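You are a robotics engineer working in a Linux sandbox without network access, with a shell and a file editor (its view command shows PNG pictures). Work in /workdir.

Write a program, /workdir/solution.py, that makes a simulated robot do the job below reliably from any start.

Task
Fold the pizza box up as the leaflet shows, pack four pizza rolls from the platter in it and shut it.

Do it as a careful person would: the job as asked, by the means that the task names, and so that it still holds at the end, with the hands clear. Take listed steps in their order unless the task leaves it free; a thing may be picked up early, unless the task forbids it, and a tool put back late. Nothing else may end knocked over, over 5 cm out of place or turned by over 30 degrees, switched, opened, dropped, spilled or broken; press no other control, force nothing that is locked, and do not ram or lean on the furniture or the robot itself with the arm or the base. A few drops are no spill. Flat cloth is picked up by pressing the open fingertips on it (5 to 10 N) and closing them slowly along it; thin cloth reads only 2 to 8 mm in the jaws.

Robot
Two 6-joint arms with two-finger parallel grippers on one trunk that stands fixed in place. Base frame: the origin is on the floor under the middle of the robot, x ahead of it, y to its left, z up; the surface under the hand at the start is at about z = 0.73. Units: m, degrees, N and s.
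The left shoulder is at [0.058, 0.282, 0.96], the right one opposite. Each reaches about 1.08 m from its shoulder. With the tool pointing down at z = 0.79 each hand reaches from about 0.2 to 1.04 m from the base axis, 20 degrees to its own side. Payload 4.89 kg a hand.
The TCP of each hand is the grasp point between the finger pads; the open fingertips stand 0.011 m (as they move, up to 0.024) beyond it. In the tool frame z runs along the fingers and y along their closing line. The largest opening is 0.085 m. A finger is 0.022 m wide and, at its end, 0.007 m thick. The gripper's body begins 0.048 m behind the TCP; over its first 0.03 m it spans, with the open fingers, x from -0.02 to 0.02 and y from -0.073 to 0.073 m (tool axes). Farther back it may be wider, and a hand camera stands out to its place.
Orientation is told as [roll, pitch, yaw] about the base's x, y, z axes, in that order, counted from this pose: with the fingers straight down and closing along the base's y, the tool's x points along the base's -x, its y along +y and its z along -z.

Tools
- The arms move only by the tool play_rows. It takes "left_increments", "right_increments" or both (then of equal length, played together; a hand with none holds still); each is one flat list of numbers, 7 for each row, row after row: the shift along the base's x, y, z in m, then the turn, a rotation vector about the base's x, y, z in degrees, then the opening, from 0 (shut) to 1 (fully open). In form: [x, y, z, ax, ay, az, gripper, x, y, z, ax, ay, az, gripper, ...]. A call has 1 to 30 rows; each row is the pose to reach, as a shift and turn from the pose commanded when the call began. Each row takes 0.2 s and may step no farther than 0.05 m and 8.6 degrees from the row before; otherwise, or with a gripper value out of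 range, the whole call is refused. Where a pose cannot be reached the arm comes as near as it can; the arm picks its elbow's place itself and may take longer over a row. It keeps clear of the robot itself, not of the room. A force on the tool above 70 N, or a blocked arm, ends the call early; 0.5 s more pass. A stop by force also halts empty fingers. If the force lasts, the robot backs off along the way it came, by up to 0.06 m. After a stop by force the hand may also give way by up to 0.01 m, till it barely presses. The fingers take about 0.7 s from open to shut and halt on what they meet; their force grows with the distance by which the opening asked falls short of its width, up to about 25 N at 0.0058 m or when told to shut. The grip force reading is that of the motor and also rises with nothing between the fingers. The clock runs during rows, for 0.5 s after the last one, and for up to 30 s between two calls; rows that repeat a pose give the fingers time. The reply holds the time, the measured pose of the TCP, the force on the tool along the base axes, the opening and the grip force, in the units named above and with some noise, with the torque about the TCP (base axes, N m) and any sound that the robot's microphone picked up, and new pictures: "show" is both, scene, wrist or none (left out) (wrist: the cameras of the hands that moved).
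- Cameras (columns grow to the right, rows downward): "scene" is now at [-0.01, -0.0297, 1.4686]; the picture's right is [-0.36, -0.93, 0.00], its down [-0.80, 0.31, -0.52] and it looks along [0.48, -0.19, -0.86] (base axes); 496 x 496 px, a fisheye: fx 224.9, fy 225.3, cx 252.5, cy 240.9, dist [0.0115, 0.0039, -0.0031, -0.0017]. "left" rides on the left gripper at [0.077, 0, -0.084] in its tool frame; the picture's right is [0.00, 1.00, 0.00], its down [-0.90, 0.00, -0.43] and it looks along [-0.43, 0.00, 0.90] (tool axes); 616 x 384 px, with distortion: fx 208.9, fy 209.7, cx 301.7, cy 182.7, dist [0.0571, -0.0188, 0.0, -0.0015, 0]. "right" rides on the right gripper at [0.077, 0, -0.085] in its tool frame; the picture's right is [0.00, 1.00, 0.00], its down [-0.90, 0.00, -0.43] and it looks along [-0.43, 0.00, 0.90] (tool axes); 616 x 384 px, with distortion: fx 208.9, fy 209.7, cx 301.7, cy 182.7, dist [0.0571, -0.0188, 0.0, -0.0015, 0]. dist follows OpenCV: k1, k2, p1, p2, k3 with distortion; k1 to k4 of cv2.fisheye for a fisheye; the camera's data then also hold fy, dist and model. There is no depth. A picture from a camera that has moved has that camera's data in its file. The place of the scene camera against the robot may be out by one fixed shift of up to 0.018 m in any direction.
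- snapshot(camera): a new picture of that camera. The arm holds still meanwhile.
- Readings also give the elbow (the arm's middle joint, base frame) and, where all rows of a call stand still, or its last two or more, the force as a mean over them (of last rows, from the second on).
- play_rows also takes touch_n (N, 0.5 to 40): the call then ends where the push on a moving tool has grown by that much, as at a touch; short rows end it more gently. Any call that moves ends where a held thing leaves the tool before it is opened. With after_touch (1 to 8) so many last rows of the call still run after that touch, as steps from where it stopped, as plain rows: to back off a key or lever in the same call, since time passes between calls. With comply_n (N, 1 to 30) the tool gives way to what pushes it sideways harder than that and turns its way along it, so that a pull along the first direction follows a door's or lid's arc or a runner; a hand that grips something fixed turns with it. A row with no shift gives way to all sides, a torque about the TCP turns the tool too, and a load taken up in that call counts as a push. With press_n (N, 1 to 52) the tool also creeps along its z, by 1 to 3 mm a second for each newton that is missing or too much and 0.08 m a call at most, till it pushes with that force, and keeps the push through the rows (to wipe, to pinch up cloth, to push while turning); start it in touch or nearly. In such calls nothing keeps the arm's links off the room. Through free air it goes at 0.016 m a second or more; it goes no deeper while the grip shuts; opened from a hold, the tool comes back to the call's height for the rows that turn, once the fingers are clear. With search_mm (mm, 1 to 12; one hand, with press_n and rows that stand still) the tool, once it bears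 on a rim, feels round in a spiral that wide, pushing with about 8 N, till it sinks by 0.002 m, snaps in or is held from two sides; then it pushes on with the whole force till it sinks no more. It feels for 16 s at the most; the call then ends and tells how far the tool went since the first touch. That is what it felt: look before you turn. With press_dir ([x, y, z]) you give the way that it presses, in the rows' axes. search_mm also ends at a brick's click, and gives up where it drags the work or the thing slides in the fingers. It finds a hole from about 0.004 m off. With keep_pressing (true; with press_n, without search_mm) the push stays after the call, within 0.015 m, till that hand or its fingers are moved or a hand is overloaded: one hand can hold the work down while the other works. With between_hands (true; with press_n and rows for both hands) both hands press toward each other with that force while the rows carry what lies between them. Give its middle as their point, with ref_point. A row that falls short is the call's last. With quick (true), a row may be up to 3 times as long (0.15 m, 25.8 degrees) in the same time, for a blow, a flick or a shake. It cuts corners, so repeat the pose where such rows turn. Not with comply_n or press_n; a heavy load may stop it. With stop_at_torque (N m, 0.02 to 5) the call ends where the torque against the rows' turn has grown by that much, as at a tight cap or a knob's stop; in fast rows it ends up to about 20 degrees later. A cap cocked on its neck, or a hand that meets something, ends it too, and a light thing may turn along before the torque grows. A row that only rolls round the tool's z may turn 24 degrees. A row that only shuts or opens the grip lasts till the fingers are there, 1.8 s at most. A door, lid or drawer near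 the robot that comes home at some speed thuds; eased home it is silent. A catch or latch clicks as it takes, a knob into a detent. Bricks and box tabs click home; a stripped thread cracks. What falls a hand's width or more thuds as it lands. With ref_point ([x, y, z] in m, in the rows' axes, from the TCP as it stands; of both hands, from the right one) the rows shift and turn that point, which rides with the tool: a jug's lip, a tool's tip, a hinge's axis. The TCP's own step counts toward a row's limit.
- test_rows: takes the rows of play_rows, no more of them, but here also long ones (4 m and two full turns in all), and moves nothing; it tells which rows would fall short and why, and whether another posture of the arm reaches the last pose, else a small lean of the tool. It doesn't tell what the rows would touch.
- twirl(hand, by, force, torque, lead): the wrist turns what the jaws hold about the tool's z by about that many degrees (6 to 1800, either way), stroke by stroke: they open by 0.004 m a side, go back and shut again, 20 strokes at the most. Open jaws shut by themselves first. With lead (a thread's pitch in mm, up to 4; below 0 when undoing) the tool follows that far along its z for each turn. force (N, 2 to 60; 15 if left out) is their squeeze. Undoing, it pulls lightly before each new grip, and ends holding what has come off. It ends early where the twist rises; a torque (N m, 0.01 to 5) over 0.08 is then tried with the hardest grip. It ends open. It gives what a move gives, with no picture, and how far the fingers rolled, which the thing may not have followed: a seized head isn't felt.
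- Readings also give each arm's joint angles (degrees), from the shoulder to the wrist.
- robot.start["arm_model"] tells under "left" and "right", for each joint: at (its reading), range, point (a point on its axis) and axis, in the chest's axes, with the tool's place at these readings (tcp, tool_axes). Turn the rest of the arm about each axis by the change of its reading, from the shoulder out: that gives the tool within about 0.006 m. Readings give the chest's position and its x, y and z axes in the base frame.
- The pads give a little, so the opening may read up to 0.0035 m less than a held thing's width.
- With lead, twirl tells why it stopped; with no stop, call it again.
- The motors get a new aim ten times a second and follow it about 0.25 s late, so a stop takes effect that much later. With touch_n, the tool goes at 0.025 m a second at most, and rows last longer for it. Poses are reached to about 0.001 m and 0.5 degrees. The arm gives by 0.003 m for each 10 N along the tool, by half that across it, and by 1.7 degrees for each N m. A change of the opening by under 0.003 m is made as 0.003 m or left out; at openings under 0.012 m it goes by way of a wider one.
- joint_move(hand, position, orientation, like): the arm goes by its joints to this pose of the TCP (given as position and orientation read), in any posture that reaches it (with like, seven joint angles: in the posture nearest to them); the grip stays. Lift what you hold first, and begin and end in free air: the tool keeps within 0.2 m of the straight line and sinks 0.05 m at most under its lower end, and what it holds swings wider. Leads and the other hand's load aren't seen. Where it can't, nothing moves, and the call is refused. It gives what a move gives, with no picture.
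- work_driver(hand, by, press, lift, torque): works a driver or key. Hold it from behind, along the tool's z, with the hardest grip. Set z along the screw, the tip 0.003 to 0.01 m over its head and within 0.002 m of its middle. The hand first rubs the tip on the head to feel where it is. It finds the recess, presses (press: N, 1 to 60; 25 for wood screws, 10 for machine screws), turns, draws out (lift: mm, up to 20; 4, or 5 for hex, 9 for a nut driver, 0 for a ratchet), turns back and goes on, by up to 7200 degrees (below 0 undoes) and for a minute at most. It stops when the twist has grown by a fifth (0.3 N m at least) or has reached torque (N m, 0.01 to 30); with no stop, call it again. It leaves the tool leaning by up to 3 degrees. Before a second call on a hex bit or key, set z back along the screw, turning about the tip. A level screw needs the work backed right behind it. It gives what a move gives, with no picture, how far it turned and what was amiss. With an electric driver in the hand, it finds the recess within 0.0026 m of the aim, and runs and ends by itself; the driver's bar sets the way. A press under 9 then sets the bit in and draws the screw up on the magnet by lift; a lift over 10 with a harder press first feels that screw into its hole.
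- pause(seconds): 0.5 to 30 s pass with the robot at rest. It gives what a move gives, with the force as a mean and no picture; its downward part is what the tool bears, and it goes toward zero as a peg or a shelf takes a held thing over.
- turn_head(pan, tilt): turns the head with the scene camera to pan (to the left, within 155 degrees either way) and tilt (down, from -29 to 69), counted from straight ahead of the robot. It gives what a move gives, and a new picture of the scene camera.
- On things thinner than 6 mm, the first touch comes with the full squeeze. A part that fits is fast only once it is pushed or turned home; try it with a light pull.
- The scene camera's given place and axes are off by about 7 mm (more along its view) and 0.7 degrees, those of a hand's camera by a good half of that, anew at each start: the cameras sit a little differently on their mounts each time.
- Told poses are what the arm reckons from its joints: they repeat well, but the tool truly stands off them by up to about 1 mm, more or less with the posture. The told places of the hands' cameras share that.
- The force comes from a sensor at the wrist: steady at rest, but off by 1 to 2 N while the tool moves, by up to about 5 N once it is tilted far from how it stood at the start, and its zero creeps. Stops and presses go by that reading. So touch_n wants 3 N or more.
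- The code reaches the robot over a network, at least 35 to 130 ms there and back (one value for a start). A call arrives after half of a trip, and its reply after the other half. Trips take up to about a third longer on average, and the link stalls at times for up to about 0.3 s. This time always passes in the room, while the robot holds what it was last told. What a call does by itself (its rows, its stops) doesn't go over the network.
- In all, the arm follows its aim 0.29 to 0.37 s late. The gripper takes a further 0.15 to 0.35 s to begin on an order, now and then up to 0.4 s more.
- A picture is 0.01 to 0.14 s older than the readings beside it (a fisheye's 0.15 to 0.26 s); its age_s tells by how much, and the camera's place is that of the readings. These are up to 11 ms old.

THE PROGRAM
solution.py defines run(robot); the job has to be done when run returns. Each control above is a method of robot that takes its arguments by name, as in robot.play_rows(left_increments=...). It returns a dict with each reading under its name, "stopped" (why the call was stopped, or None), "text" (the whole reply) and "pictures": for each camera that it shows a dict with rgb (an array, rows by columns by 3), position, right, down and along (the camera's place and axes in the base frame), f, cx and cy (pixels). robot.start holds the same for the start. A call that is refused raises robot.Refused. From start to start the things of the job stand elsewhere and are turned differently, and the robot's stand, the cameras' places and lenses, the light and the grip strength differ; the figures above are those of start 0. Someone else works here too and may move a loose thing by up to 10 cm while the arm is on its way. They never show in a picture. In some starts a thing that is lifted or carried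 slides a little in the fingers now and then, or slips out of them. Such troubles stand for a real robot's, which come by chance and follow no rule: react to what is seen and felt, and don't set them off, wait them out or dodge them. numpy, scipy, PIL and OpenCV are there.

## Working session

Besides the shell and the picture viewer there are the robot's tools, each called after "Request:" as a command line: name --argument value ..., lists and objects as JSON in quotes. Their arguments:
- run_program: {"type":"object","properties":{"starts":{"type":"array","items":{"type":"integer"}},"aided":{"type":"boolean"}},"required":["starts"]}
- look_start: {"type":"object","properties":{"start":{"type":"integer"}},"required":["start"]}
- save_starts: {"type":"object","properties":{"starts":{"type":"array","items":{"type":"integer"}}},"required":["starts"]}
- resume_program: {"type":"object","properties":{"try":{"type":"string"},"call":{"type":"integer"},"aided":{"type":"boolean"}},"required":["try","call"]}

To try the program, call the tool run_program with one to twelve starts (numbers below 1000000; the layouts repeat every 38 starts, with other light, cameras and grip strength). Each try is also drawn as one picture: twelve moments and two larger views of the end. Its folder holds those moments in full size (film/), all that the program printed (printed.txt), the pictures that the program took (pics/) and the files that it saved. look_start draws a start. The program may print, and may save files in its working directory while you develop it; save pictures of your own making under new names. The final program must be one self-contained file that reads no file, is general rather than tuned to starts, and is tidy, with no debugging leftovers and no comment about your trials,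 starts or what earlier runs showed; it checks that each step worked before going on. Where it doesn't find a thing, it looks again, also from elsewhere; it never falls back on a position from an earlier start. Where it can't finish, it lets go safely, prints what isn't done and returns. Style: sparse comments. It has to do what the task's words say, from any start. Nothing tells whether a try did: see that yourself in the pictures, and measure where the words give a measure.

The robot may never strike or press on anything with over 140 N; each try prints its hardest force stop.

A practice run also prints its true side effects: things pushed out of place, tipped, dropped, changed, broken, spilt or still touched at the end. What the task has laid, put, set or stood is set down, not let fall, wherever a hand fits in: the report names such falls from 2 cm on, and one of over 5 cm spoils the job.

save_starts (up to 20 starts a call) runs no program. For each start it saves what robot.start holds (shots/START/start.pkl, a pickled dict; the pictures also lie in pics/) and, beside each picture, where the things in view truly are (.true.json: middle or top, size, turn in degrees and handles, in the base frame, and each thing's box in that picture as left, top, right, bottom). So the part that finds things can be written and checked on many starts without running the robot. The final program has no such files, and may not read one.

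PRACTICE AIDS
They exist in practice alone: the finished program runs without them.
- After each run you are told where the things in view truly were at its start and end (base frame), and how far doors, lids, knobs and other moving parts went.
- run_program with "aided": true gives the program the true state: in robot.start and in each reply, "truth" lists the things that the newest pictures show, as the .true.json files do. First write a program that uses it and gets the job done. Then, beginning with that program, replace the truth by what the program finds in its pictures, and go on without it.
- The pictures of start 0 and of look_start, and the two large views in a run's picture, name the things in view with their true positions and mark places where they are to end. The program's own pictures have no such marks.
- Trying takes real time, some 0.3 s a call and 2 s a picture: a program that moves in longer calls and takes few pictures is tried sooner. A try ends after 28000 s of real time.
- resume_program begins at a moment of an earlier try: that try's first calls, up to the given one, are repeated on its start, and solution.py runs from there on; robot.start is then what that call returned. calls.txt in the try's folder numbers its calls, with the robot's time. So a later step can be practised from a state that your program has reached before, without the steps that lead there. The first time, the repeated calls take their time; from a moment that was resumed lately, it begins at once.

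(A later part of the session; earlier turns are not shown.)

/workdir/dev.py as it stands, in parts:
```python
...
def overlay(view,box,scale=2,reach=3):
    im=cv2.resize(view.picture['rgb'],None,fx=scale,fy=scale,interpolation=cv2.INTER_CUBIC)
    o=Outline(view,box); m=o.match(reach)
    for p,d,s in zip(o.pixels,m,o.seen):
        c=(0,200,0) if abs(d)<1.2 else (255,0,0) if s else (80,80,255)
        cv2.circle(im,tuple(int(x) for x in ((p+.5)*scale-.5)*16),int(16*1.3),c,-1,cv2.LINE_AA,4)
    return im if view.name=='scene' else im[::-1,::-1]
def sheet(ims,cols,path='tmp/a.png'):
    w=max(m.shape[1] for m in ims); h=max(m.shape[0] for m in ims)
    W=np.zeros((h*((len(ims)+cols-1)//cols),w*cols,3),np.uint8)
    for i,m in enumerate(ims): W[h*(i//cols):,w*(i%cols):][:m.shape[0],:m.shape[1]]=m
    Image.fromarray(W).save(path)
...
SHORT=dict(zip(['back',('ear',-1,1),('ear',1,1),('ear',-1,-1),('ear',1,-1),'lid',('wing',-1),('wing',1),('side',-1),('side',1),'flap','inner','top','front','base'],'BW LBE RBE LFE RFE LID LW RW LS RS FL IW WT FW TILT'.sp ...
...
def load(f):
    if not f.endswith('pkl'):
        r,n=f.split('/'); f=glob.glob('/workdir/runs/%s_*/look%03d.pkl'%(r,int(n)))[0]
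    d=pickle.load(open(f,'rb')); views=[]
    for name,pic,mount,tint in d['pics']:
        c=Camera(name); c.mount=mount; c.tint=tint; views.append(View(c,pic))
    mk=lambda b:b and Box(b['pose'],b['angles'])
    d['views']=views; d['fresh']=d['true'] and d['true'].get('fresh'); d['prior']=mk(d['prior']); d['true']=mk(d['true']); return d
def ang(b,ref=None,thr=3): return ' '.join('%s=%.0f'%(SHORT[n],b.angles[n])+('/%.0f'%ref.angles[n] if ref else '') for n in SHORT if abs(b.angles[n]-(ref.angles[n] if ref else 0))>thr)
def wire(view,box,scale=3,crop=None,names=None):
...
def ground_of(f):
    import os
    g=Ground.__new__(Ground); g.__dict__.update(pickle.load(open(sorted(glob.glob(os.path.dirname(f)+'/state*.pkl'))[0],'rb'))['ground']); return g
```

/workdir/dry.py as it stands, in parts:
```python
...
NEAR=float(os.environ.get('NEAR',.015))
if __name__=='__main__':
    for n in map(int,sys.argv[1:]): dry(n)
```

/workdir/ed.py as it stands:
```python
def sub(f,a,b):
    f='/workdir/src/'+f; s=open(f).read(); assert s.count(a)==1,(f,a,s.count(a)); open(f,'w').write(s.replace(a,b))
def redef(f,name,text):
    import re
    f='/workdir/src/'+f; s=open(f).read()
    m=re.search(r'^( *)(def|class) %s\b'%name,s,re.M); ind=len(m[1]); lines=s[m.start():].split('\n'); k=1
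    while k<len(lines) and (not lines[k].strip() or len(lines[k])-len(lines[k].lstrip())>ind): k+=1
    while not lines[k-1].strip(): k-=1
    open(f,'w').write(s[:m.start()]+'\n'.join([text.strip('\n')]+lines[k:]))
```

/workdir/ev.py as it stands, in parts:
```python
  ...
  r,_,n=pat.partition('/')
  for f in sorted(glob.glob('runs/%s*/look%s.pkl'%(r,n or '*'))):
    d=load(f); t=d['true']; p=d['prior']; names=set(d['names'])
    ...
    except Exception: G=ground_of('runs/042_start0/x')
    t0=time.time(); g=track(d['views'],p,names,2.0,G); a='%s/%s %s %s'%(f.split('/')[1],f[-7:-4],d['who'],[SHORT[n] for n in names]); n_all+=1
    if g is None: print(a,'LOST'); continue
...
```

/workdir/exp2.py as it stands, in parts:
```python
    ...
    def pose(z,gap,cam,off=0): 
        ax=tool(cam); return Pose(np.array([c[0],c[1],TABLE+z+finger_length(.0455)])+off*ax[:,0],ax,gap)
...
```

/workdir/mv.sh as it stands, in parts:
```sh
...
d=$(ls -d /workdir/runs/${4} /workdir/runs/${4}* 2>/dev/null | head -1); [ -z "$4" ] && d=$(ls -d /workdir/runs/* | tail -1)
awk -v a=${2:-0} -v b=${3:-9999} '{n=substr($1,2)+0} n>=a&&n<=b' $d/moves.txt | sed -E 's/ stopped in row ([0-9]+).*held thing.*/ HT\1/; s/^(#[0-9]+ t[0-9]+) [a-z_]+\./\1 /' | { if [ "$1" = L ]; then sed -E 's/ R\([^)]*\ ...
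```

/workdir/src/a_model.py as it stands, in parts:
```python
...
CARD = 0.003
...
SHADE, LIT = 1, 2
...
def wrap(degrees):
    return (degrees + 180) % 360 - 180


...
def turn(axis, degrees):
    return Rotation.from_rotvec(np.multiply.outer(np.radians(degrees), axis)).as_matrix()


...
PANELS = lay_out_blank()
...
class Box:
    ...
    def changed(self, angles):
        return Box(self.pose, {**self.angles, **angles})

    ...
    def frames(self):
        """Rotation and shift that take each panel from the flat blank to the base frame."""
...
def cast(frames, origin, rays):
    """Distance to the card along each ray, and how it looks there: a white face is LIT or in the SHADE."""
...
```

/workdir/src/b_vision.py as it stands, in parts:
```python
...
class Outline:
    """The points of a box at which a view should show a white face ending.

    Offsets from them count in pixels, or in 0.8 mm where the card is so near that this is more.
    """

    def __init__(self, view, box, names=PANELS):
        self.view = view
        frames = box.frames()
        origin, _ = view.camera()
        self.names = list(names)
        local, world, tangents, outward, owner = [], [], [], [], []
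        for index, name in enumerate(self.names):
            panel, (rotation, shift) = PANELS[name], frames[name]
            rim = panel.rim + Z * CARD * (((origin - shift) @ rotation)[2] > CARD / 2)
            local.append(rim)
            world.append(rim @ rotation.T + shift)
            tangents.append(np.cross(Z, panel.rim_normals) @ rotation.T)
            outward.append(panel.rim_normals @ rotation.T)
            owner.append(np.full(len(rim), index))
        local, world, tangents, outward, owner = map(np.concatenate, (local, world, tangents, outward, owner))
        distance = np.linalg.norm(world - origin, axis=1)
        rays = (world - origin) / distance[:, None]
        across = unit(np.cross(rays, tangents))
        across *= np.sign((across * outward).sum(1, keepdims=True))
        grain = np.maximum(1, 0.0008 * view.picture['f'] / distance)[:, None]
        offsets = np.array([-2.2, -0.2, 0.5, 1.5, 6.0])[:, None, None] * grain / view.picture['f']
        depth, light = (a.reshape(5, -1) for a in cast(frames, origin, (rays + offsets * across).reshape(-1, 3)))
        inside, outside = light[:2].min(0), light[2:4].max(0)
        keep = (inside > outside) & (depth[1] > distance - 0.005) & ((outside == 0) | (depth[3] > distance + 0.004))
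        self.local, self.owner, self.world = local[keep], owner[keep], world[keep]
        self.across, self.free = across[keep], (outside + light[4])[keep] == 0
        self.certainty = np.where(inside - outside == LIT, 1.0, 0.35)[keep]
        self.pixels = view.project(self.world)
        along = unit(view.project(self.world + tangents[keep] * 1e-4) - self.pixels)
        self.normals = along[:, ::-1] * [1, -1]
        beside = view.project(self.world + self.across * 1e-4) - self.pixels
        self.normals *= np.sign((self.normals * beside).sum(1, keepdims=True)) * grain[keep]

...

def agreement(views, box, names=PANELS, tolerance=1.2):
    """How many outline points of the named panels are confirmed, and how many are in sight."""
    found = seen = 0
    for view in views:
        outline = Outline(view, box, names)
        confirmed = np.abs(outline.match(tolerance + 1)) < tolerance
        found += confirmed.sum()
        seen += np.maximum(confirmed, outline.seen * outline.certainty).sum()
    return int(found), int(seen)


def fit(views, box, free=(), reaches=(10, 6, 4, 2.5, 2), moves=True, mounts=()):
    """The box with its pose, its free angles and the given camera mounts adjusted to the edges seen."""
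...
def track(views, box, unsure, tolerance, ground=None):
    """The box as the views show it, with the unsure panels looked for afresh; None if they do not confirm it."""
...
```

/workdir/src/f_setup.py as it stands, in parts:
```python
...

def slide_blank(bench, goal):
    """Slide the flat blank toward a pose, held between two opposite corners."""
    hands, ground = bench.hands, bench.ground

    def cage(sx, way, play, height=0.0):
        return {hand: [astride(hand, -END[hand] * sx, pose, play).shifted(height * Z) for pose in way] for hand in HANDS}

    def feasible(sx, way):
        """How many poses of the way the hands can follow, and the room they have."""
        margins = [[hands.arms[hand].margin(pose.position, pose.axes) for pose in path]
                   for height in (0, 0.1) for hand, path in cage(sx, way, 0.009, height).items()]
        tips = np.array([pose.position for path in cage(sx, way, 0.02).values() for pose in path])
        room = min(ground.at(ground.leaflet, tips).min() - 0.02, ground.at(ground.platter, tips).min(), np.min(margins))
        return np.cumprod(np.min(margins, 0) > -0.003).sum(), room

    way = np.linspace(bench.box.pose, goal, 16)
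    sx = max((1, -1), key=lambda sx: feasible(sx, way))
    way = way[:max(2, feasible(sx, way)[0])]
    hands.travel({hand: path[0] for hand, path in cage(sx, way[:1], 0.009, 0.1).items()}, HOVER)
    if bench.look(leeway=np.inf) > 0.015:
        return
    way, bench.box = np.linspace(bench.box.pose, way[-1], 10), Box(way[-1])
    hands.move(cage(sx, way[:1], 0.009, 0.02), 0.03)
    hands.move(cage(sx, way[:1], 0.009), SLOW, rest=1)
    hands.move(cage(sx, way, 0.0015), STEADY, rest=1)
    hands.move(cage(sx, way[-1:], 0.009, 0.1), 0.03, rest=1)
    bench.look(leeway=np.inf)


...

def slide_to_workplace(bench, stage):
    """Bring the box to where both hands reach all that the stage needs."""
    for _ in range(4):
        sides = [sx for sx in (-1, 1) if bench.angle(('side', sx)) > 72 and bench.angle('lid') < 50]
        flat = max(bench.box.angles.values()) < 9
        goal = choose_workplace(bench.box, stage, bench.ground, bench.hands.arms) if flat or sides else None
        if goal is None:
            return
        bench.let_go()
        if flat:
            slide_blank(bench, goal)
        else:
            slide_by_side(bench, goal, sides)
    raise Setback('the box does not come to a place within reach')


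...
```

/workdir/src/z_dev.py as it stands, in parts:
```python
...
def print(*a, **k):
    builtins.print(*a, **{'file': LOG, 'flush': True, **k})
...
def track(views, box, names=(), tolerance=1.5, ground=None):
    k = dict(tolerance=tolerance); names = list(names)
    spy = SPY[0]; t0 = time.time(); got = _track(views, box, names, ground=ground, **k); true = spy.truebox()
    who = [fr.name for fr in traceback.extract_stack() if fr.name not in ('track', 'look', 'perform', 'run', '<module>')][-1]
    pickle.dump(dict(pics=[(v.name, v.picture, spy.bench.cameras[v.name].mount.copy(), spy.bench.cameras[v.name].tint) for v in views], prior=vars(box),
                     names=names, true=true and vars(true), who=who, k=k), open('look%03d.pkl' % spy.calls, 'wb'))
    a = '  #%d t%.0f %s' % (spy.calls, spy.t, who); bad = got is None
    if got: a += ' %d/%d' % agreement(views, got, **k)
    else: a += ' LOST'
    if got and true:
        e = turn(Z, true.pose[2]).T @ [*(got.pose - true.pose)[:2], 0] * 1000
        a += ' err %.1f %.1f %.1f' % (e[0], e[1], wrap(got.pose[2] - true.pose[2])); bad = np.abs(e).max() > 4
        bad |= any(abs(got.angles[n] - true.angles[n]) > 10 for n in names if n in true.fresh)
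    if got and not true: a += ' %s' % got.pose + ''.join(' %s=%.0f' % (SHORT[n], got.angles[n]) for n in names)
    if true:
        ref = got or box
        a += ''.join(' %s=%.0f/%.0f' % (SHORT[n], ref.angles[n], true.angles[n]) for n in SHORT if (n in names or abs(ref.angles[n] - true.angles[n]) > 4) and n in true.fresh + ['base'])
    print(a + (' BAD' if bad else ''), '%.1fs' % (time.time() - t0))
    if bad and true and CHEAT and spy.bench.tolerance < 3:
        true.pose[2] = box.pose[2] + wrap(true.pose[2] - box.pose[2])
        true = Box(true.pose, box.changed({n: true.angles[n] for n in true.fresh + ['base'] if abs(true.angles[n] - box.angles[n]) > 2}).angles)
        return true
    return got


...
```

```bash
cd /workdir && cat > t1.py <<'E'
from dev import *
ims=[]
for f in ('049_start11/look193','049_start22/look175'):
    d=load('runs/'+f+'.pkl'); G=ground_of('runs/'+f); t=d['true']
    for v in d['views']: ims.append(wire(v,t,1,names=['flap','lid']))
    b=fit(d['views'],d['prior'],reaches=(8,4))
    for a in range(40,124,8):
        c=b.changed({'flap':a}); print(a,[agreement([v],c,['flap'],2.5) for v in d['views']],end=' ')
    print(d['prior'].angles['flap'])
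sheet(ims,2)
E
python3 t1.py
```

```text
40 [(0, 19), (0, 33)] 48 [(1, 6), (0, 31)] 56 [(0, 0), (0, 21)] 64 [(0, 0), (2, 18)] 72 [(0, 0), (0, 16)] 80 [(0, 0), (0, 16)] 88 [(0, 0), (0, 16)] 96 [(0, 0), (0, 16)] 104 [(0, 0), (0, 16)] 112 [(0, 4), (0, 8)] 120 [(0, 5), (0, 25)] 100.10000000000001
40 [(0, 4), (0, 7)] 48 [(0, 0), (0, 14)] 56 [(0, 0), (0, 19)] 64 [(0, 0), (8, 21)] 72 [(0, 0), (0, 15)] 80 [(0, 0), (0, 15)] 88 [(0, 0), (0, 15)] 96 [(0, 0), (0, 15)] 104 [(0, 0), (0, 15)] 112 [(0, 0), (0, 8)] 120 [(0, 4), (0, 25)] 100.10000000000001
```

View /workdir/tmp/a.png

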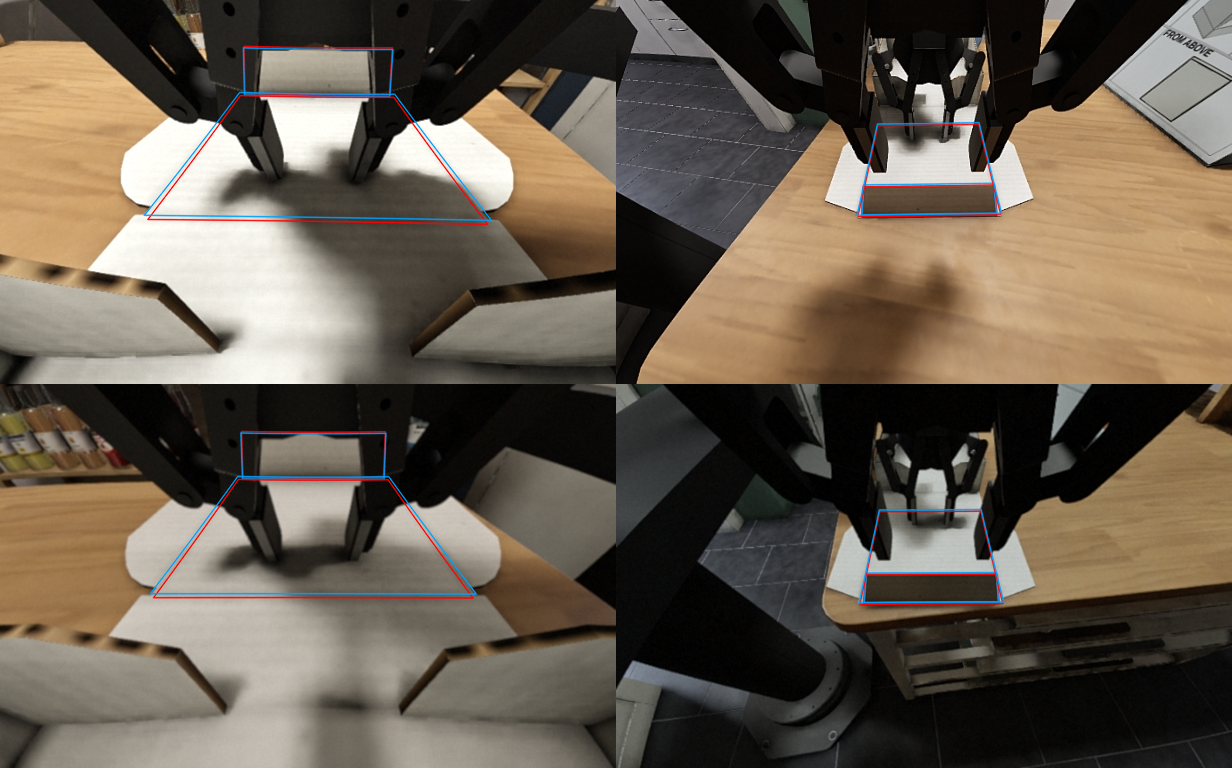

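```bash
cd /workdir && cp -r src src_049 && cat > ev2.py <<'E'
# ev2.py RUN...: summary of track() over saved looks (2 procs); lists the poor ones
from dev import *
import sys,time,os,multiprocessing as mp
cv2.setNumThreads(1)
def one(f):
    d=load(f); t=d['true']; p=d['prior']; names=set(d['names'])
    if d['who'] in ('survey','slide_to_workplace','slide_blank') or not t or d['k']['tolerance']>3: return None
    t=t.changed({n:p.angles[n] for n in PANELS if n not in (d['fresh'] or [])+['base']})
    t0=time.time(); g=track(d['views'],p,names,2.0,ground_of(f)); a='%s/%s %s %s'%(f.split('/')[1].replace('start',''),f[-7:-4],d['who'],','.join(SHORT[n] for n in names))
    if g is None: return a+' LOST',True,9,0,0,time.time()-t0
    e=turn(Z,t.pose[2]).T@[*(g.pose-t.pose)[:2],0]*1000; a+=' err %.1f %.1f %.1f '%(e[0],e[1],wrap(g.pose[2]-t.pose[2]))
    ae=[abs(g.angles[n]-t.angles[n]) for n in d['fresh'] or [] if n in names and n not in('top','inner')]
    fo,se=agreement(d['views'],g,tolerance=2)
    return a+'%d/%d '%(fo,se)+ang(g,t,5),np.abs(e).max()>3 or max(ae+[0])>8,np.hypot(*e[:2]),np.mean(ae) if ae else np.nan,fo/se,time.time()-t0
if __name__=='__main__':
    fs=[f for pat in sys.argv[1:] for f in sorted(glob.glob('runs/%s*/look%s.pkl'%(pat.partition('/')[0],pat.partition('/')[2] or '*')))]
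    fs=[f for f in fs if not ('049_start31' in f and int(f[-7:-4])>150)]
    R=[r for r in mp.Pool(2).map(one,fs,4) if r]
    for r in R:
        if r[1] or os.environ.get('V'): print(r[0][:150])
    A=np.array([r[1:] for r in R],float); print(len(R),'looks bad %d pos %.2f ang %.2f agree %.3f t %.2f'%(A[:,0].sum(),np.minimum(A[:,1],6).mean(),np.nanmean(A[:,2]),A[:,3].mean(),A[:,4].mean()))
E
export OMP_NUM_THREADS=1 OPENBLAS_NUM_THREADS=1; time python3 ev2.py 049 | tail -1
python3 - <<'E'
from ed import *
sub('b_vision.py','''    """The points of a box at which a view should show a white face ending.
''','''    """The points of a box at which a view should show a white face ending, or passing behind a darker one.
''')
sub('b_vision.py','''        local, world, tangents, outward, owner = [], [], [], [], []
        for index, name in enumerate(self.names):
            panel, (rotation, shift) = PANELS[name], frames[name]
            rim = panel.rim + Z * CARD * (((origin - shift) @ rotation)[2] > CARD / 2)
            local.append(rim)
            world.append(rim @ rotation.T + shift)
            tangents.append(np.cross(Z, panel.rim_normals) @ rotation.T)
            outward.append(panel.rim_normals @ rotation.T)
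            owner.append(np.full(len(rim), index))
        local, world, tangents, outward, owner = map(np.concatenate, (local, world, tangents, outward, owner))
''','''        parts = []
        for index, name in enumerate(self.names):
            panel, (rotation, shift) = PANELS[name], frames[name]
            eye = (origin - shift) @ rotation
            cut = (((eye - panel.rim) * panel.rim_normals).sum(1) > 0) & (rotation[2, 2] < 0.9)
            rim, normals = np.vstack([panel.rim, panel.rim[cut]]), np.vstack([panel.rim_normals, panel.rim_normals[cut]])
            near = np.arange(len(rim)) < len(panel.rim)
            rim[:, 2] = CARD * (near == (eye[2] > CARD / 2))
            parts.append((rim, rim @ rotation.T + shift, np.cross(Z, normals) @ rotation.T, normals @ rotation.T,
                          np.full(len(rim), index), near))
        local, world, tangents, outward, owner, near = map(np.concatenate, zip(*parts))
''')
sub('b_vision.py','''        keep = (inside > outside) & (depth[1] > distance - 0.005) & ((outside == 0) | (depth[3] > distance + 0.004))
''','''        apart = depth[3] > distance + 0.004
        hides = (light[2:].min(0) == LIT) & (light[:2].max(0) < LIT) & apart
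        keep = (near & (inside > outside) & ((outside == 0) | apart) | hides) & (depth[1] > distance - 0.005)
        across[hides] *= -1
        inside, outside = np.where(hides, LIT, inside), np.where(hides, light[:2].max(0), outside)
''')
sub('b_vision.py','''(outside + light[4])[keep] == 0''','''(outside + light[4] == 0)[keep]''')
E
time python3 ev2.py 049
```

```text
185 looks bad 16 pos 1.31 ang 3.99 agree 0.930 t 0.32
049_11/173 hold FL err -0.3 1.0 -0.6 136/180 FL=13/89
049_11/314 inspect_lid BW,LW,RW err 0.5 4.2 -0.7 99/125 LW=68/88
049_11/328 inspect_lid BW err 1.6 4.2 -0.7 66/95 LID=84/90
049_18/420 inspect_lid BW err 1.8 27.4 0.3 58/69 BW=73/90 LID=30/91
049_2/119 raise_front FW err 0.9 -1.8 -0.2 137/183 IW=22/3 FW=56/47
049_22/058 inspect RFE,RS,RBE err -0.0 -0.3 -0.0 129/130 RFE=-5/-18
049_22/347 inspect_lid BW,LW,RW err 0.6 3.1 -0.1 101/120 
049_31/077 inspect RFE,RS,RBE err -1.0 0.4 0.1 89/91 RFE=-12/-20
049_5/119 raise_front FW err 0.6 -0.5 -0.2 129/157 LFE=94/88 IW=22/2 FW=40/48
049_5/262 look_again  err 2.1 3.0 0.2 233/244 
049_5/276 look_again  err 2.1 4.3 0.1 231/243 
185 looks bad 11 pos 1.29 ang 2.48 agree 0.927 t 0.42
real	0m35.439s
user	1m9.282s
sys	0m0.650s

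real	0m44.490s
user	1m27.142s
sys	0m0.666s
```

```bash
cd /workdir && cat > t1.py <<'E'
from dev import *
ims=[]
for f in ('049_start11/look314','049_start18/look420'):
    d=load('runs/'+f+'.pkl'); G=ground_of('runs/'+f); t=d['true']
    for v in d['views']: ims.append(overlay(v,t,1))
    print(agreement(d['views'],t,tolerance=2),ang(d['prior']),d['prior'].pose-t.pose)
sheet(ims,2)
E
python3 t1.py
```

```text
(82, 122) BW=90 LBE=91 RBE=89 LFE=90 RFE=90 LID=68 LW=88 RW=88 LS=90 RS=90 FL=99 IW=99 WT=80 FW=90 [-0.004  -0.0056 -0.4285]
(79, 118) BW=90 LBE=90 RBE=90 LFE=90 RFE=90 LID=90 LW=66 RW=72 LS=90 RS=90 FL=99 IW=99 WT=80 FW=90 [0.0007 0.0001 0.1846]
```

View /workdir/tmp/a.png

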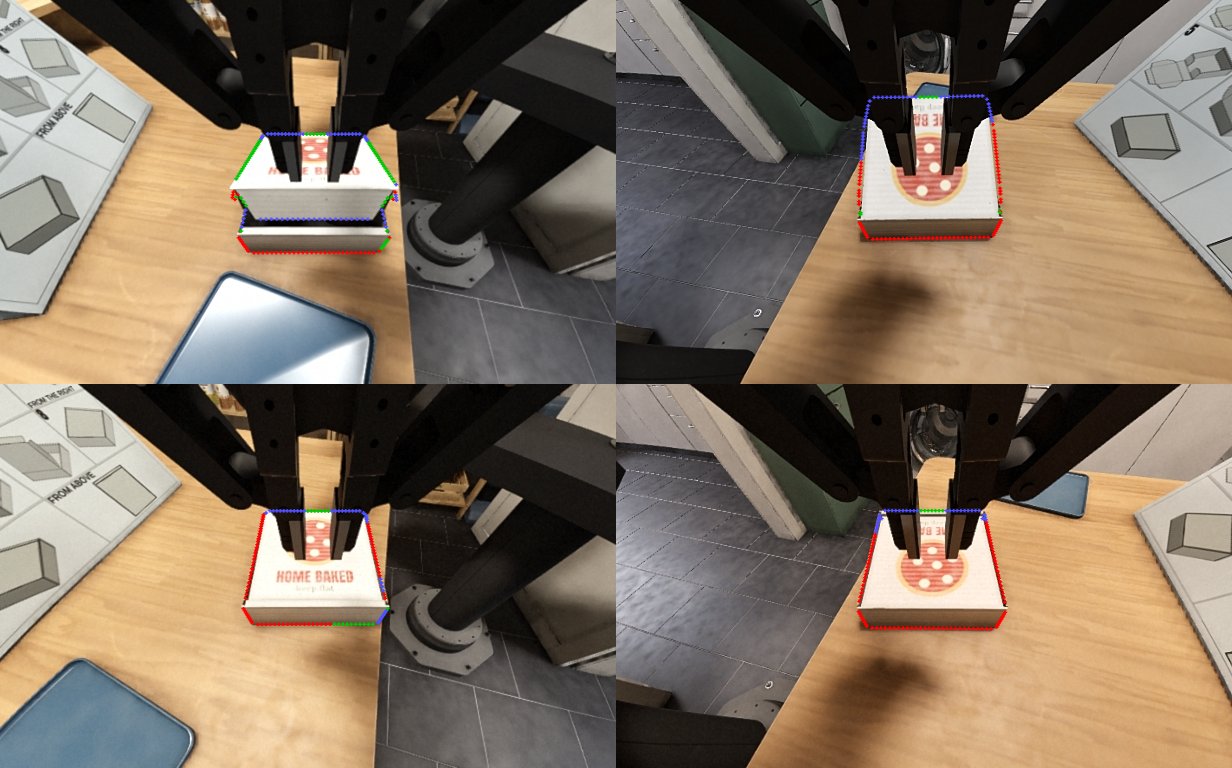

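```bash
cd /workdir && python3 - <<'E'
from ed import *
sub('b_vision.py','''normals @ rotation.T,
                          np.full(len(rim), index), near))
        local, world, tangents, outward, owner, near = map(np.concatenate, zip(*parts))
''','''normals @ rotation.T,
                          np.tile(rotation[:, 2] * np.sign(eye[2]), (len(rim), 1)), np.full(len(rim), index), near))
        local, world, tangents, outward, facing, owner, near = map(np.concatenate, zip(*parts))
''')
sub('b_vision.py','''        depth, light = (a.reshape(5, -1) for a in cast(frames, origin, (rays + offsets * across).reshape(-1, 3)))
''','''        probes = rays + offsets * across
        depth, light = (a.reshape(5, -1) for a in cast(frames, origin, probes.reshape(-1, 3)))
''')
sub('b_vision.py','''        hides = (light[2:].min(0) == LIT) & (light[:2].max(0) < LIT) & apart
''','''        behind = ((origin + probes[4] * np.minimum(depth[4], 9)[:, None] - world) * facing).sum(1) < -0.002
        hides = (light[2:].min(0) == LIT) & (light[:2].max(0) < LIT) & behind
''')
E
cat > t1.py <<'E'
from dev import *
ims=[]
for f in ('049_start11/look314','049_start18/look420'):
    d=load('runs/'+f+'.pkl'); G=ground_of('runs/'+f); t=d['true']
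    for v in d['views']: ims.append(overlay(v,t,3)[270:800,600:1300])
    print(agreement(d['views'],t,tolerance=2),ang(t),d['prior'].pose-t.pose)
sheet(ims,2)
E
python3 t1.py
```

```text
(187, 228) BW=90 LBE=90 RBE=90 LFE=90 RFE=90 LID=70 LW=65 RW=65 LS=90 RS=90 FL=98 IW=98 WT=81 FW=90 [-0.004  -0.0056 -0.4285]
(200, 239) BW=90 LBE=90 RBE=90 LFE=90 RFE=90 LID=91 LW=64 RW=66 LS=89 RS=89 FL=102 IW=98 WT=81 FW=90 [0.0007 0.0001 0.1846]
```

View /workdir/tmp/a.png

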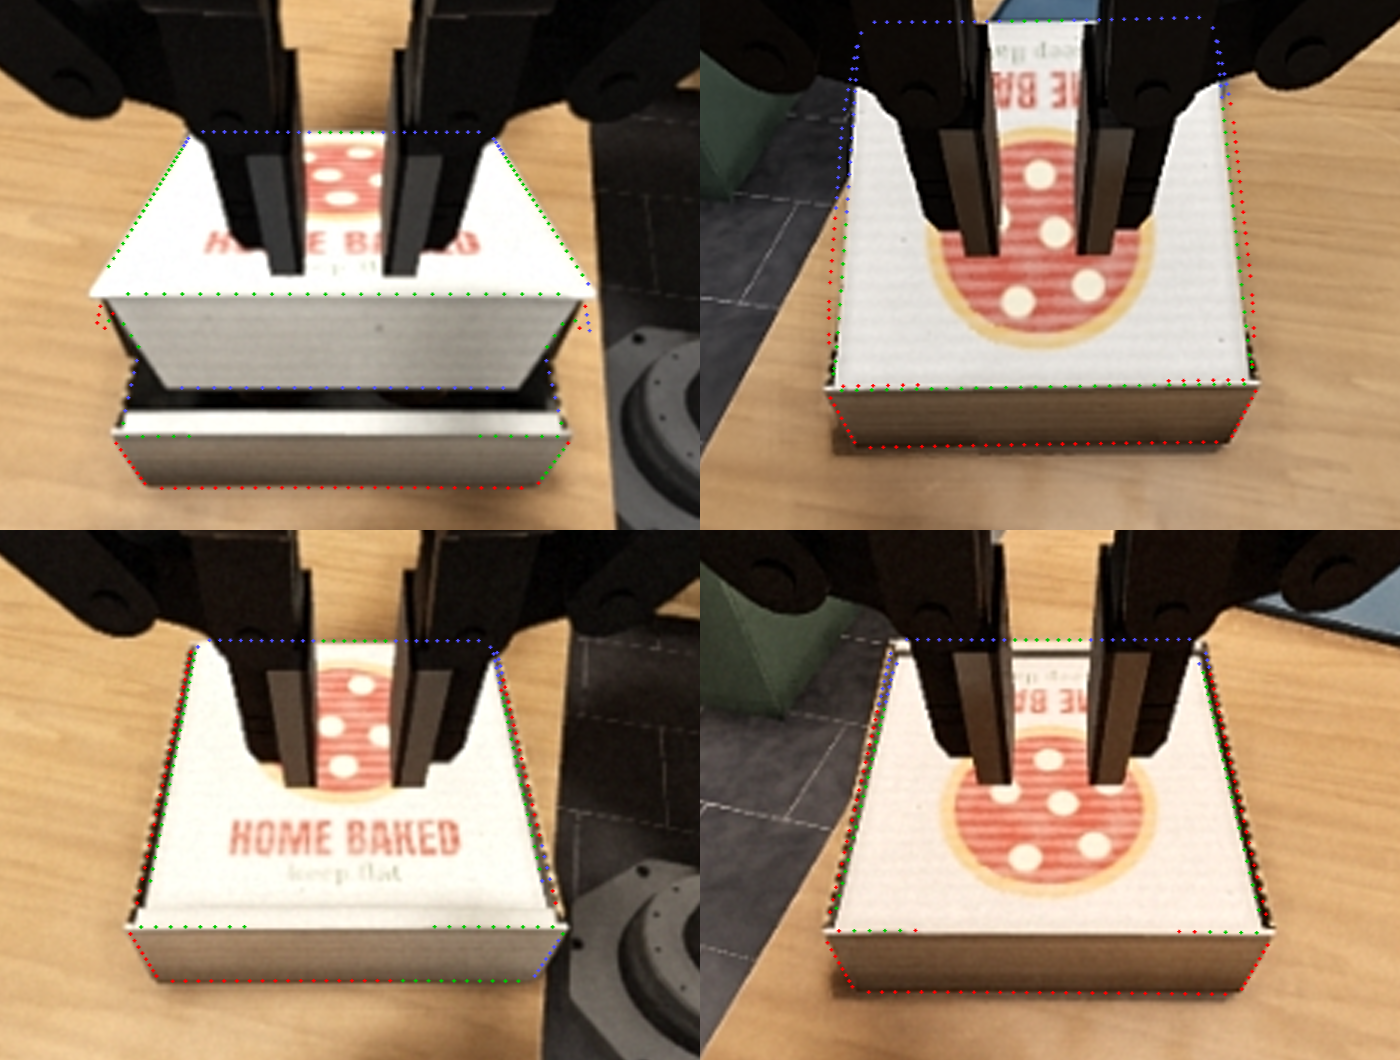

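```bash
cd /workdir && python3 - <<'E'
from ed import *
sub('b_vision.py','''        hides = (light[2:].min(0) == LIT) & (light[:2].max(0) < LIT) & behind
''','''        hides = (light[2:4].min(0) > 0) & (outside + light[4] == 2 * LIT) & (light[:2].max(0) < LIT) & behind
''')
E
export OMP_NUM_THREADS=1 OPENBLAS_NUM_THREADS=1; python3 ev2.py 049;  V=1 python3 ev2.py 049_start11/3[12]? 049_start18/4?? 049_start22/3[456]? 049_start2/3??| grep inspect_lid
```

```text
049_11/173 hold FL err -0.3 0.9 -0.5 142/195 FL=13/89
049_18/188 hold FL,TILT err -2.6 -0.5 -0.7 121/133 FL=76/90
049_2/119 raise_front FW err 0.9 -1.6 -0.2 150/198 IW=23/3 FW=55/47
049_22/058 inspect RFE,RS,RBE err -0.0 -0.3 -0.0 129/130 RFE=-5/-18
049_22/347 inspect_lid RW,BW,LW err 0.6 -0.8 0.0 192/230 LW=68/88 RW=68/88
049_31/077 inspect RFE,RS,RBE err -1.0 0.4 0.1 89/91 RFE=-12/-20
049_31/137 raise_front FW err 1.0 0.9 0.6 116/155 IW=19/2 FW=63/48
049_5/119 raise_front FW err 0.7 -0.5 -0.2 127/155 LFE=94/88 IW=22/2 FW=40/48
185 looks bad 8 pos 1.27 ang 2.74 agree 0.927 t 0.43
049_11/314 inspect_lid RW,BW,LW err 0.2 0.0 -0.2 219/251 LW=70/88 RW=70/88
049_11/328 inspect_lid BW err 2.1 -0.1 -0.0 112/158 
049_18/406 inspect_lid LW,RW,BW err -0.2 -1.8 -0.0 201/236 LW=66/88 RW=68/88
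049_18/420 inspect_lid BW err 1.8 -1.5 0.3 176/219 
049_22/347 inspect_lid BW,RW,LW err 0.6 -0.8 0.0 192/230 LW=68/88 RW=68/88
049_22/361 inspect_lid BW err -0.7 -0.9 0.2 144/168 FL=92/103
049_2/307 inspect_lid BW err 2.0 -1.9 0.1 202/243 
049_22/347 inspect_lid BW,RW,LW err 0.6 -0.8 0.0 192/230 LW=68/88 RW=68/88
049_22/361 inspect_lid BW err -0.7 -0.9 0.2 144/168 FL=92/103
```

```bash
cd /workdir && cat exp2.py; for s in 22 5; do echo == $s; cut -c1-150 runs/050_start$s/printed.txt | head -70; done
```

```text
def run(robot):
    b=Bench(robot); H=b.hands; out=open('log.txt','w'); P=lambda *a: print(*a,file=out,flush=True)
    T={}
    def rolls():
        r=robot.snapshot(camera=LEFT); return [t for t in r['truth'] if t['name']=='pizza roll']
    def raw(rows,**k):
        a=H.aim[LEFT]; inc=[float(v) for p in rows for v in (*(p.position-a.position),*Rotation.from_matrix(p.axes@a.axes.T).as_rotvec(True),p.gap/OPEN)]
        H.reading=robot.play_rows(left_increments=inc,**k); H.aim[LEFT]=rows[-1]
        if H.reading['stopped']: H.sync(LEFT)
        return st()+(' HT%s'%re.search(r'row (\d+)',H.reading['stopped'])[1] if H.reading['stopped'] else '')
    st=lambda: 'g%.1f f%.1f z%.1f'%(H.reading['left_finger_gap']*1e3,H.reading['left_finger_force'],H.force(LEFT)[2])
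    def rel(c):
        t=min(rolls(),key=lambda t:np.linalg.norm(np.array(t['centre'])-c)); m=H.measured(LEFT); d=(np.array(t['centre'])-m.tip())*1e3
        return t,'(%.0f %.0f %.0f y%.0f t%.0f)'%(d@m.axes[:,0],d@m.axes[:,1],d[2],wrap(t['yaw']-np.degrees(np.arctan2(m.axes[1,1],m.axes[0,1]))),t['tilt'])
    allr=[t for t in robot.start['truth'] if t['name']=='pizza roll']
    c=np.array(min(allr,key=lambda t:np.hypot(t['centre'][0]-.06,t['centre'][1]-.42))['centre'])
    mid=np.mean([t['centre'] for t in allr],0); cam0=np.degrees(np.arctan2(*(c-mid)[1::-1]))
    if abs(H.arms[LEFT].posture(c,tool(cam0))[1])>100: cam0+=180
    def pose(z,gap,cam,off=0): 
        ax=tool(cam); return Pose(np.array([c[0],c[1],TABLE+z+finger_length(.0455)])+off*ax[:,0],ax,gap)
    H.travel({LEFT:pose(.1,.072,cam0)},.2)
    for i,(z,gap,off,slow) in enumerate([(.013,.0455,0,0)]*3+[(.008,.0455,0,0)]*2+[(.013,.0455,.003,0),(.013,.0455,-.003,0),(.008,.0455,.003,0),(.008,.0455,-.003,0)]+[(.013,.0455,0,1)]*2+[(.008,.0475,0,0)]*2+[(.008,.0455,0,1)]*2):
        cam=cam0-15
        H.travel({LEFT:pose(.06,.072,cam)},.06); t,_=rel(c); c=np.array(t['centre'])
        H.move({LEFT:[pose(.035,.072,cam,off),pose(z,.072,cam,off)]},.012,rest=1)
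        a=''
        if slow: a=raw([pose(z,.058,cam,off)]*2)+' | '+raw([pose(z,.052,cam,off)]*2)+' | '
        a+=raw([pose(z,gap,cam,off)]*4)+' '+rel(c)[1]
        H.wait(.5); a+=' | '+st()
        a+=' | up '+raw([pose(z+.02*k,gap,cam,off) for k in (1,2,2)])+' '+rel(c)[1]
        H.move({LEFT:[pose(z+.04,gap,cam+30,off),pose(z+.04,gap,cam-30,off),pose(z+.04,gap,cam+30,off)]},.035,rest=1); a+=' | turn '+st()+' '+rel(c)[1]
        H.move({LEFT:[pose(z,gap,cam+30,off)]},.012,rest=1); H.grip(LEFT,.072)
        P(z,gap,off,a)
== 22
== 5
```

```bash
cd /workdir && for s in 22 5; do echo == $s; cut -c1-200 runs/050_start$s/log.txt | head -16; done; grep -E "take_roll|put_roll" runs/049_start22/moves.txt | sed -E 's/ R\([^)]*\) F\([^)]*\) g[0-9.]+//; s/stopped in row ([0-9]+).*held thing.*/ HT\1/' | cut -c1-120 | head -50
```

```text
== 22
0.013 0.0455 0 g50.0 f9.3 z0.8 HT4 (-0 0 1 y42 t0) | g54.4 f0.2 z0.4 | up g45.6 f0.1 z-0.9 (-0 0 -38 y42 t0) | turn g45.6 f0.0 z-0.5 (0 0 -38 y13 t0)
0.013 0.0455 0 g46.8 f4.4 z3.7 (0 -0 1 y40 t0) | g46.8 f4.4 z3.5 | up g46.8 f3.7 z-0.5 (-0 -0 1 y40 t0) | turn g46.8 f4.3 z-1.3 (0 -0 1 y40 t0)
0.013 0.0455 0 g46.8 f5.0 z3.2 (-0 0 1 y71 t0) | g46.8 f5.3 z3.1 | up g46.4 f4.3 z-0.7 (0 0 1 y71 t0) | turn g46.4 f3.8 z-0.2 (-0 0 1 y71 t0)
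0.008 0.0455 0 g46.8 f3.1 z1.9 (-1 -0 6 y100 t0) | g46.8 f3.4 z2.0 | up g46.8 f3.6 z-1.4 (-0 -0 7 y100 t0) | turn g46.8 f3.0 z-0.2 (-0 -0 6 y101 t0)
0.008 0.0455 0 g50.8 f11.8 z0.2 HT4 (-0 1 6 y130 t0) | g48.4 f0.1 z0.5 | up g45.6 f0.0 z-1.0 (-1 1 -33 y124 t0) | turn g45.6 f0.2 z-0.6 (-1 0 -33 y94 t0)
0.013 0.0455 0.003 g55.6 f0.1 z0.4 HT4 (-2 0 1 y124 t0) | g46.0 f2.3 z1.6 | up g46.0 f2.0 z-0.7 (-2 0 2 y124 t1) | turn g46.0 f2.0 z-0.4 (-3 -0 2 y124 t1)
0.013 0.0455 -0.003 g46.0 f7.8 z0.2 HT4 (3 0 2 y154 t0) | g48.8 f8.3 z-0.1 | up g44.8 f4.5 z-1.2 (3 0 1 y154 t0) | turn g44.8 f4.1 z-1.4 (2 0 1 y154 t0)
0.008 0.0455 0.003 g46.8 f2.9 z2.3 (-3 -0 5 y-175 t0) | g46.8 f2.5 z2.2 | up g46.8 f2.9 z-1.1 (-3 -0 5 y-175 t0) | turn g46.8 f2.8 z-1.6 (-3 -0 6 y-176 t0)
0.008 0.0455 -0.003 g48.0 f4.4 z0.2 HT4 (2 1 6 y-147 t0) | g45.6 f3.3 z1.3 | up g45.6 f3.1 z-0.9 (3 -0 6 y-147 t0) | turn g45.6 f2.7 z-0.4 (2 0 6 y-146 t0)
0.013 0.0455 0 g58.4 f0.0 z0.0 | g52.4 f0.0 z0.1 | g42.4 f15.7 z1.6 HT4 (1 -0 2 y-117 t1) | g43.6 f18.4 z1.3 | up g46.0 f0.0 z-0.6 HT3 (1 1 -36 y-118 t0) | turn g46.0 f0.1 z-0.9 (-0 1 -38 y-147 t0)
0.013 0.0455 0 g58.0 f0.1 z-0.1 | g52.0 f0.1 z-0.3 | g44.8 f4.4 z2.2 (0 -0 1 y-116 t1) | g44.8 f5.1 z2.3 | up g44.4 f4.0 z-1.3 (-0 -0 1 y-116 t1) | turn g44.4 f3.8 z-0.3 (-1 -0 1 y-116 t1)
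0.008 0.0475 0 g46.8 f2.9 z1.8 (-0 -0 7 y-86 t1) | g46.8 f2.1 z1.5 | up g46.4 f2.2 z-1.1 (-0 -0 6 y-86 t1) | turn g46.4 f2.1 z-1.5 (-1 0 6 y-87 t1)
0.008 0.0475 0 g48.0 f1.1 z0.6 (0 0 7 y-56 t0) | g48.0 f1.1 z0.7 | up g47.6 f0.3 z-1.1 (-0 0 7 y-56 t0) | turn g47.6 f1.0 z-0.6 (-0 0 7 y-56 t0)
0.008 0.0455 0 g57.6 f0.1 z-0.1 | g52.8 f0.1 z0.2 | g46.4 f0.7 z-0.1 HT4 (1 0 8 y-26 t0) | g46.8 f1.8 z-0.3 | up g46.8 f2.1 z-1.1 (1 0 8 y-27 t0) | turn g46.8 f1.5 z-1.3 (0 -0 8 y-26 t0)
0.008 0.0455 0 g58.4 f0.2 z-0.4 | g52.4 f0.1 z-0.1 | g47.2 f1.2 z-0.7 HT4 (-0 -0 7 y4 t0) | g40.8 f11.1 z1.4 | up g46.0 f0.0 z-0.9 (-1 -1 -33 y6 t0) | turn g46.0 f0.0 z-1.2 (-0 -1 -33 y-24 t0)
== 5
0.013 0.0455 0 g46.4 f3.4 z2.4 (-0 0 1 y56 t0) | g46.4 f3.3 z2.2 | up g46.4 f3.5 z-0.9 (-0 0 2 y56 t0) | turn g46.4 f2.7 z-0.2 (-0 0 2 y56 t0)
0.013 0.0455 0 g46.4 f3.9 z0.8 (-1 0 1 y86 t0) | g46.4 f4.4 z1.0 | up g46.4 f3.7 z-0.9 (-2 0 1 y86 t0) | turn g46.4 f3.6 z-0.6 (-1 0 0 y86 t0)
0.013 0.0455 0 g46.4 f4.3 z4.0 (1 1 1 y115 t0) | g46.4 f5.1 z3.9 | up g46.0 f4.3 z-0.6 (1 1 1 y115 t0) | turn g46.0 f3.9 z0.0 (1 1 1 y115 t0)
0.008 0.0455 0 g46.8 f3.5 z0.6 (1 0 6 y146 t0) | g46.8 f3.4 z0.8 | up g46.8 f2.8 z-0.9 (1 1 7 y146 t0) | turn g46.8 f2.5 z0.0 (0 1 6 y146 t0)
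0.008 0.0455 0 g46.8 f3.5 z3.0 (1 0 6 y176 t0) | g46.8 f4.3 z2.7 | up g46.8 f3.4 z-0.3 (1 0 6 y176 t0) | turn g46.8 f3.6 z-0.3 (0 -0 6 y176 t0)
0.013 0.0455 0.003 g46.8 f4.4 z3.5 (-3 1 1 y-154 t0) | g46.8 f3.9 z3.5 | up g46.4 f3.8 z-0.5 (-3 -0 1 y-154 t0) | turn g46.4 f3.6 z-0.4 (-3 0 1 y-154 t0)
0.013 0.0455 -0.003 g46.0 f3.8 z4.2 (3 0 1 y-124 t0) | g46.0 f4.2 z3.8 | up g46.0 f3.6 z-0.6 (3 1 2 y-124 t0) | turn g44.9 f0.1 z0.7 (3 2 -38 y-142 t0)
0.008 0.0455 0.003 g47.2 f4.2 z2.6 (-3 -2 5 y-112 t0) | g47.2 f4.2 z2.7 | up g46.8 f3.6 z-0.3 (-4 -3 6 y-112 t0) | turn g46.8 f3.4 z-0.3 (-4 -3 6 y-112 t0)
0.008 0.0455 -0.003 g46.8 f3.6 z2.8 (3 -1 5 y-81 t0) | g46.8 f3.8 z2.7 | up g46.8 f3.2 z-1.0 (3 -1 5 y-81 t0) | turn g46.8 f3.0 z-0.4 (3 -2 5 y-81 t0)
0.013 0.0455 0 g58.5 f0.1 z0.5 | g52.6 f0.6 z0.7 | g44.9 f6.7 z3.2 (1 -1 -0 y-51 t0) | g44.9 f6.8 z3.3 | up g44.5 f6.0 z-0.1 (1 -2 1 y-51 t0) | turn g44.5 f6.3 z-0.4 (1 -2 1 y-51 t0)
0.013 0.0455 0 g58.1 f0.1 z0.9 | g52.3 f1.0 z1.4 | g46.4 f4.9 z3.5 (0 1 -0 y-21 t0) | g46.4 f4.5 z3.3 | up g46.4 f3.8 z0.2 (0 2 -0 y-21 t0) | turn g46.4 f4.8 z-0.2 (1 1 0 y-21 t0)
0.008 0.0475 0 g50.7 f0.3 z0.6 HT4 (-0 1 5 y11 t0) | g48.4 f2.3 z0.4 | up g48.0 f1.5 z-0.6 (-0 2 7 y11 t0) | turn g48.0 f1.8 z0.1 (-0 1 7 y12 t0)
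0.008 0.0475 0 g47.6 f3.1 z1.6 (-0 2 5 y41 t0) | g47.6 f3.3 z1.4 | up g47.2 f2.3 z-0.5 (-1 3 5 y41 t0) | turn g47.2 f2.1 z0.0 (-1 3 6 y40 t0)
0.008 0.0455 0 g58.1 f0.1 z0.6 | g52.3 f0.0 z0.4 | g44.5 f6.6 z2.6 (1 4 5 y71 t0) | g44.5 f6.6 z2.7 | up g44.5 f6.1 z-0.3 (0 5 6 y71 t0) | turn g44.5 f6.0 z0.1 (0 4 6 y70 t0)
0.008 0.0455 0 g58.1 f0.1 z0.8 | g51.9 f0.9 z0.2 | g44.1 f6.5 z3.3 (1 3 5 y101 t0) | g44.1 f6.4 z3.4 | up g46.8 f0.0 z0.1 HT3 (1 1 -34 y100 t0) | turn g46.8 f0.0 z0.0 (0 3 -35 y70 t0)
#235 t479 take_roll.travel L(-21.0 -546.3 94.3) F(-0.5 -0.6 0.0) g72.0
#237 t481 take_roll.travel L(-21.0 -546.4 94.4) F(-0.2 -0.3 -0.4) g72.0
#239 t482 pack_rolls.take_roll L(-21.5 -545.7 40.9) F(-0.6 0.2 -0.4) g72.0
#240 t484 pack_rolls.take_roll L(-21.2 -545.9 19.3) F(-0.8 -0.0 -0.1) g72.0
#241 t486 take_roll.grip L(-21.1 -545.8 13.1) F(-0.4 -0.3 -0.5) g48.0  HT4
#242 t488 pack_rolls.put_roll L(-22.2 -479.5 52.0) F(-0.8 -0.3 -0.1) g45.2  HT5
#243 t493 pack_rolls.put_roll L(-32.7 36.1 81.7) F(-0.2 -0.2 -0.1) g45.2
#244 t494 put_roll.grip L(-32.7 36.0 84.7) F(-0.3 -0.1 -0.4) g60.0
#245 t496 put_roll.back_off L(-33.6 35.8 155.1) F(-0.6 -0.0 -1.1) g60.0
#251 t506 take_roll.travel L(-21.1 -543.6 94.5) F(-1.2 -0.0 -0.5) g72.0
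#253 t507 take_roll.travel L(-22.2 -546.5 94.8) F(-1.1 0.4 -0.5) g72.0
#255 t509 pack_rolls.take_roll L(-23.2 -546.1 41.0) F(-0.4 -0.3 -0.2) g72.0
#256 t511 pack_rolls.take_roll L(-23.0 -546.0 18.7) F(-1.4 -0.2 -0.2) g72.0
#257 t513 take_roll.grip L(-23.0 -546.0 13.0) F(-0.9 -0.2 1.1) g46.4
#258 t515 take_roll.grip L(-23.0 -545.9 19.1) F(-0.7 0.1 -0.2) g72.0
#259 t516 take_roll.back_off L(-22.7 -545.7 88.6) F(-0.5 -0.2 -0.8) g72.0
#265 t528 take_roll.travel L(-21.7 -548.3 94.4) F(-1.6 0.2 0.2) g72.0
#267 t529 take_roll.travel L(-23.0 -546.3 94.5) F(-0.2 -0.9 -0.3) g72.0
#269 t531 pack_rolls.take_roll L(-21.6 -545.9 40.7) F(-0.4 -0.3 0.5) g72.0
#270 t533 pack_rolls.take_roll L(-21.9 -546.4 19.4) F(-0.2 -0.6 -0.1) g72.0
#271 t535 take_roll.grip L(-21.8 -546.4 13.0) F(-0.7 0.1 0.0) g47.2  HT4
#272 t540 pack_rolls.put_roll L(-32.9 36.0 81.8) F(-0.7 -0.9 -0.4) g45.2
#273 t543 put_roll.grip L(-32.7 35.9 84.9) F(-0.5 -0.9 -0.9) g60.4
#274 t544 put_roll.back_off L(-32.6 35.9 155.1) F(-0.6 -0.0 -0.8) g60.4
#280 t554 take_roll.travel L(-27.0 -504.7 94.3) F(0.0 -0.5 -0.3) g72.4
#282 t555 take_roll.travel L(-26.8 -506.1 94.4) F(0.5 -0.2 -0.1) g72.4
#284 t557 pack_rolls.take_roll L(-27.1 -506.0 41.5) F(-0.6 -0.2 -0.2) g72.4
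#285 t559 pack_rolls.take_roll L(-26.8 -506.0 19.2) F(-0.7 -0.8 0.5) g72.4
#286 t561 take_roll.grip L(-26.7 -505.9 13.7) F(0.2 -1.1 2.0) g46.8
#287 t566 pack_rolls.put_roll L(-33.2 36.0 81.6) F(-0.7 0.1 -0.8) g46.8
#288 t567 pack_rolls.put_roll L(-33.3 36.0 26.7) F(-0.9 -0.0 -0.2) g46.8
#289 t569 pack_rolls.put_roll L(-33.0 35.7 12.3) F(-0.5 -0.2 0.6) g46.8
#290 t570 put_roll.grip L(-33.0 35.7 15.1) F(-1.1 -0.3 0.1) g60.4
#291 t572 put_roll.back_off L(-33.4 36.0 85.1) F(-0.9 -0.2 -1.2) g60.4
#295 t580 take_roll.travel L(-20.0 -628.3 93.7) F(-0.4 -0.3 0.0) g72.4
#297 t582 take_roll.travel L(-20.1 -628.3 95.0) F(-0.6 -0.7 -0.4) g72.4
#299 t583 pack_rolls.take_roll L(-20.5 -628.7 41.4) F(-0.7 -0.6 0.4) g72.4
#300 t585 pack_rolls.take_roll L(-20.6 -629.2 19.4) F(-0.4 -0.2 -0.1) g72.4
#301 t587 take_roll.grip L(-20.5 -629.3 14.1) F(-0.7 -1.3 1.9) g47.2
#302 t593 pack_rolls.put_roll L(33.0 36.2 81.7) F(-0.4 -1.0 -1.0) g47.2
#303 t594 pack_rolls.put_roll L(32.7 35.5 27.4) F(-0.1 -0.1 0.3) g47.2
#304 t596 pack_rolls.put_roll L(32.7 35.4 12.9) F(-0.6 -0.3 0.3) g47.2 stopped in row 3 (left hand): the force on the to
#305 t598 put_roll.grip L(32.7 35.4 15.4) F(-0.5 -0.2 0.3) g59.6
#306 t600 put_roll.back_off L(33.1 36.1 86.0) F(-0.9 -0.4 -0.6) g59.6
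#310 t607 take_roll.travel L(-112.1 -547.0 94.1) F(0.2 -0.3 0.1) g72.4
#312 t609 take_roll.travel L(-112.5 -548.7 94.3) F(-0.5 -0.9 -0.3) g72.4
#314 t610 pack_rolls.take_roll L(-112.7 -549.0 41.1) F(-0.9 -0.0 0.7) g72.4
#315 t612 pack_rolls.take_roll L(-112.8 -548.6 19.8) F(-0.9 0.1 -0.6) g72.4
#316 t615 take_roll.grip L(-112.8 -548.6 13.4) F(-0.8 -0.6 0.6) g46.8  HT4
#317 t620 pack_rolls.put_roll L(-32.7 -29.6 82.0) F(-1.2 -1.4 -0.3) g45.6
```

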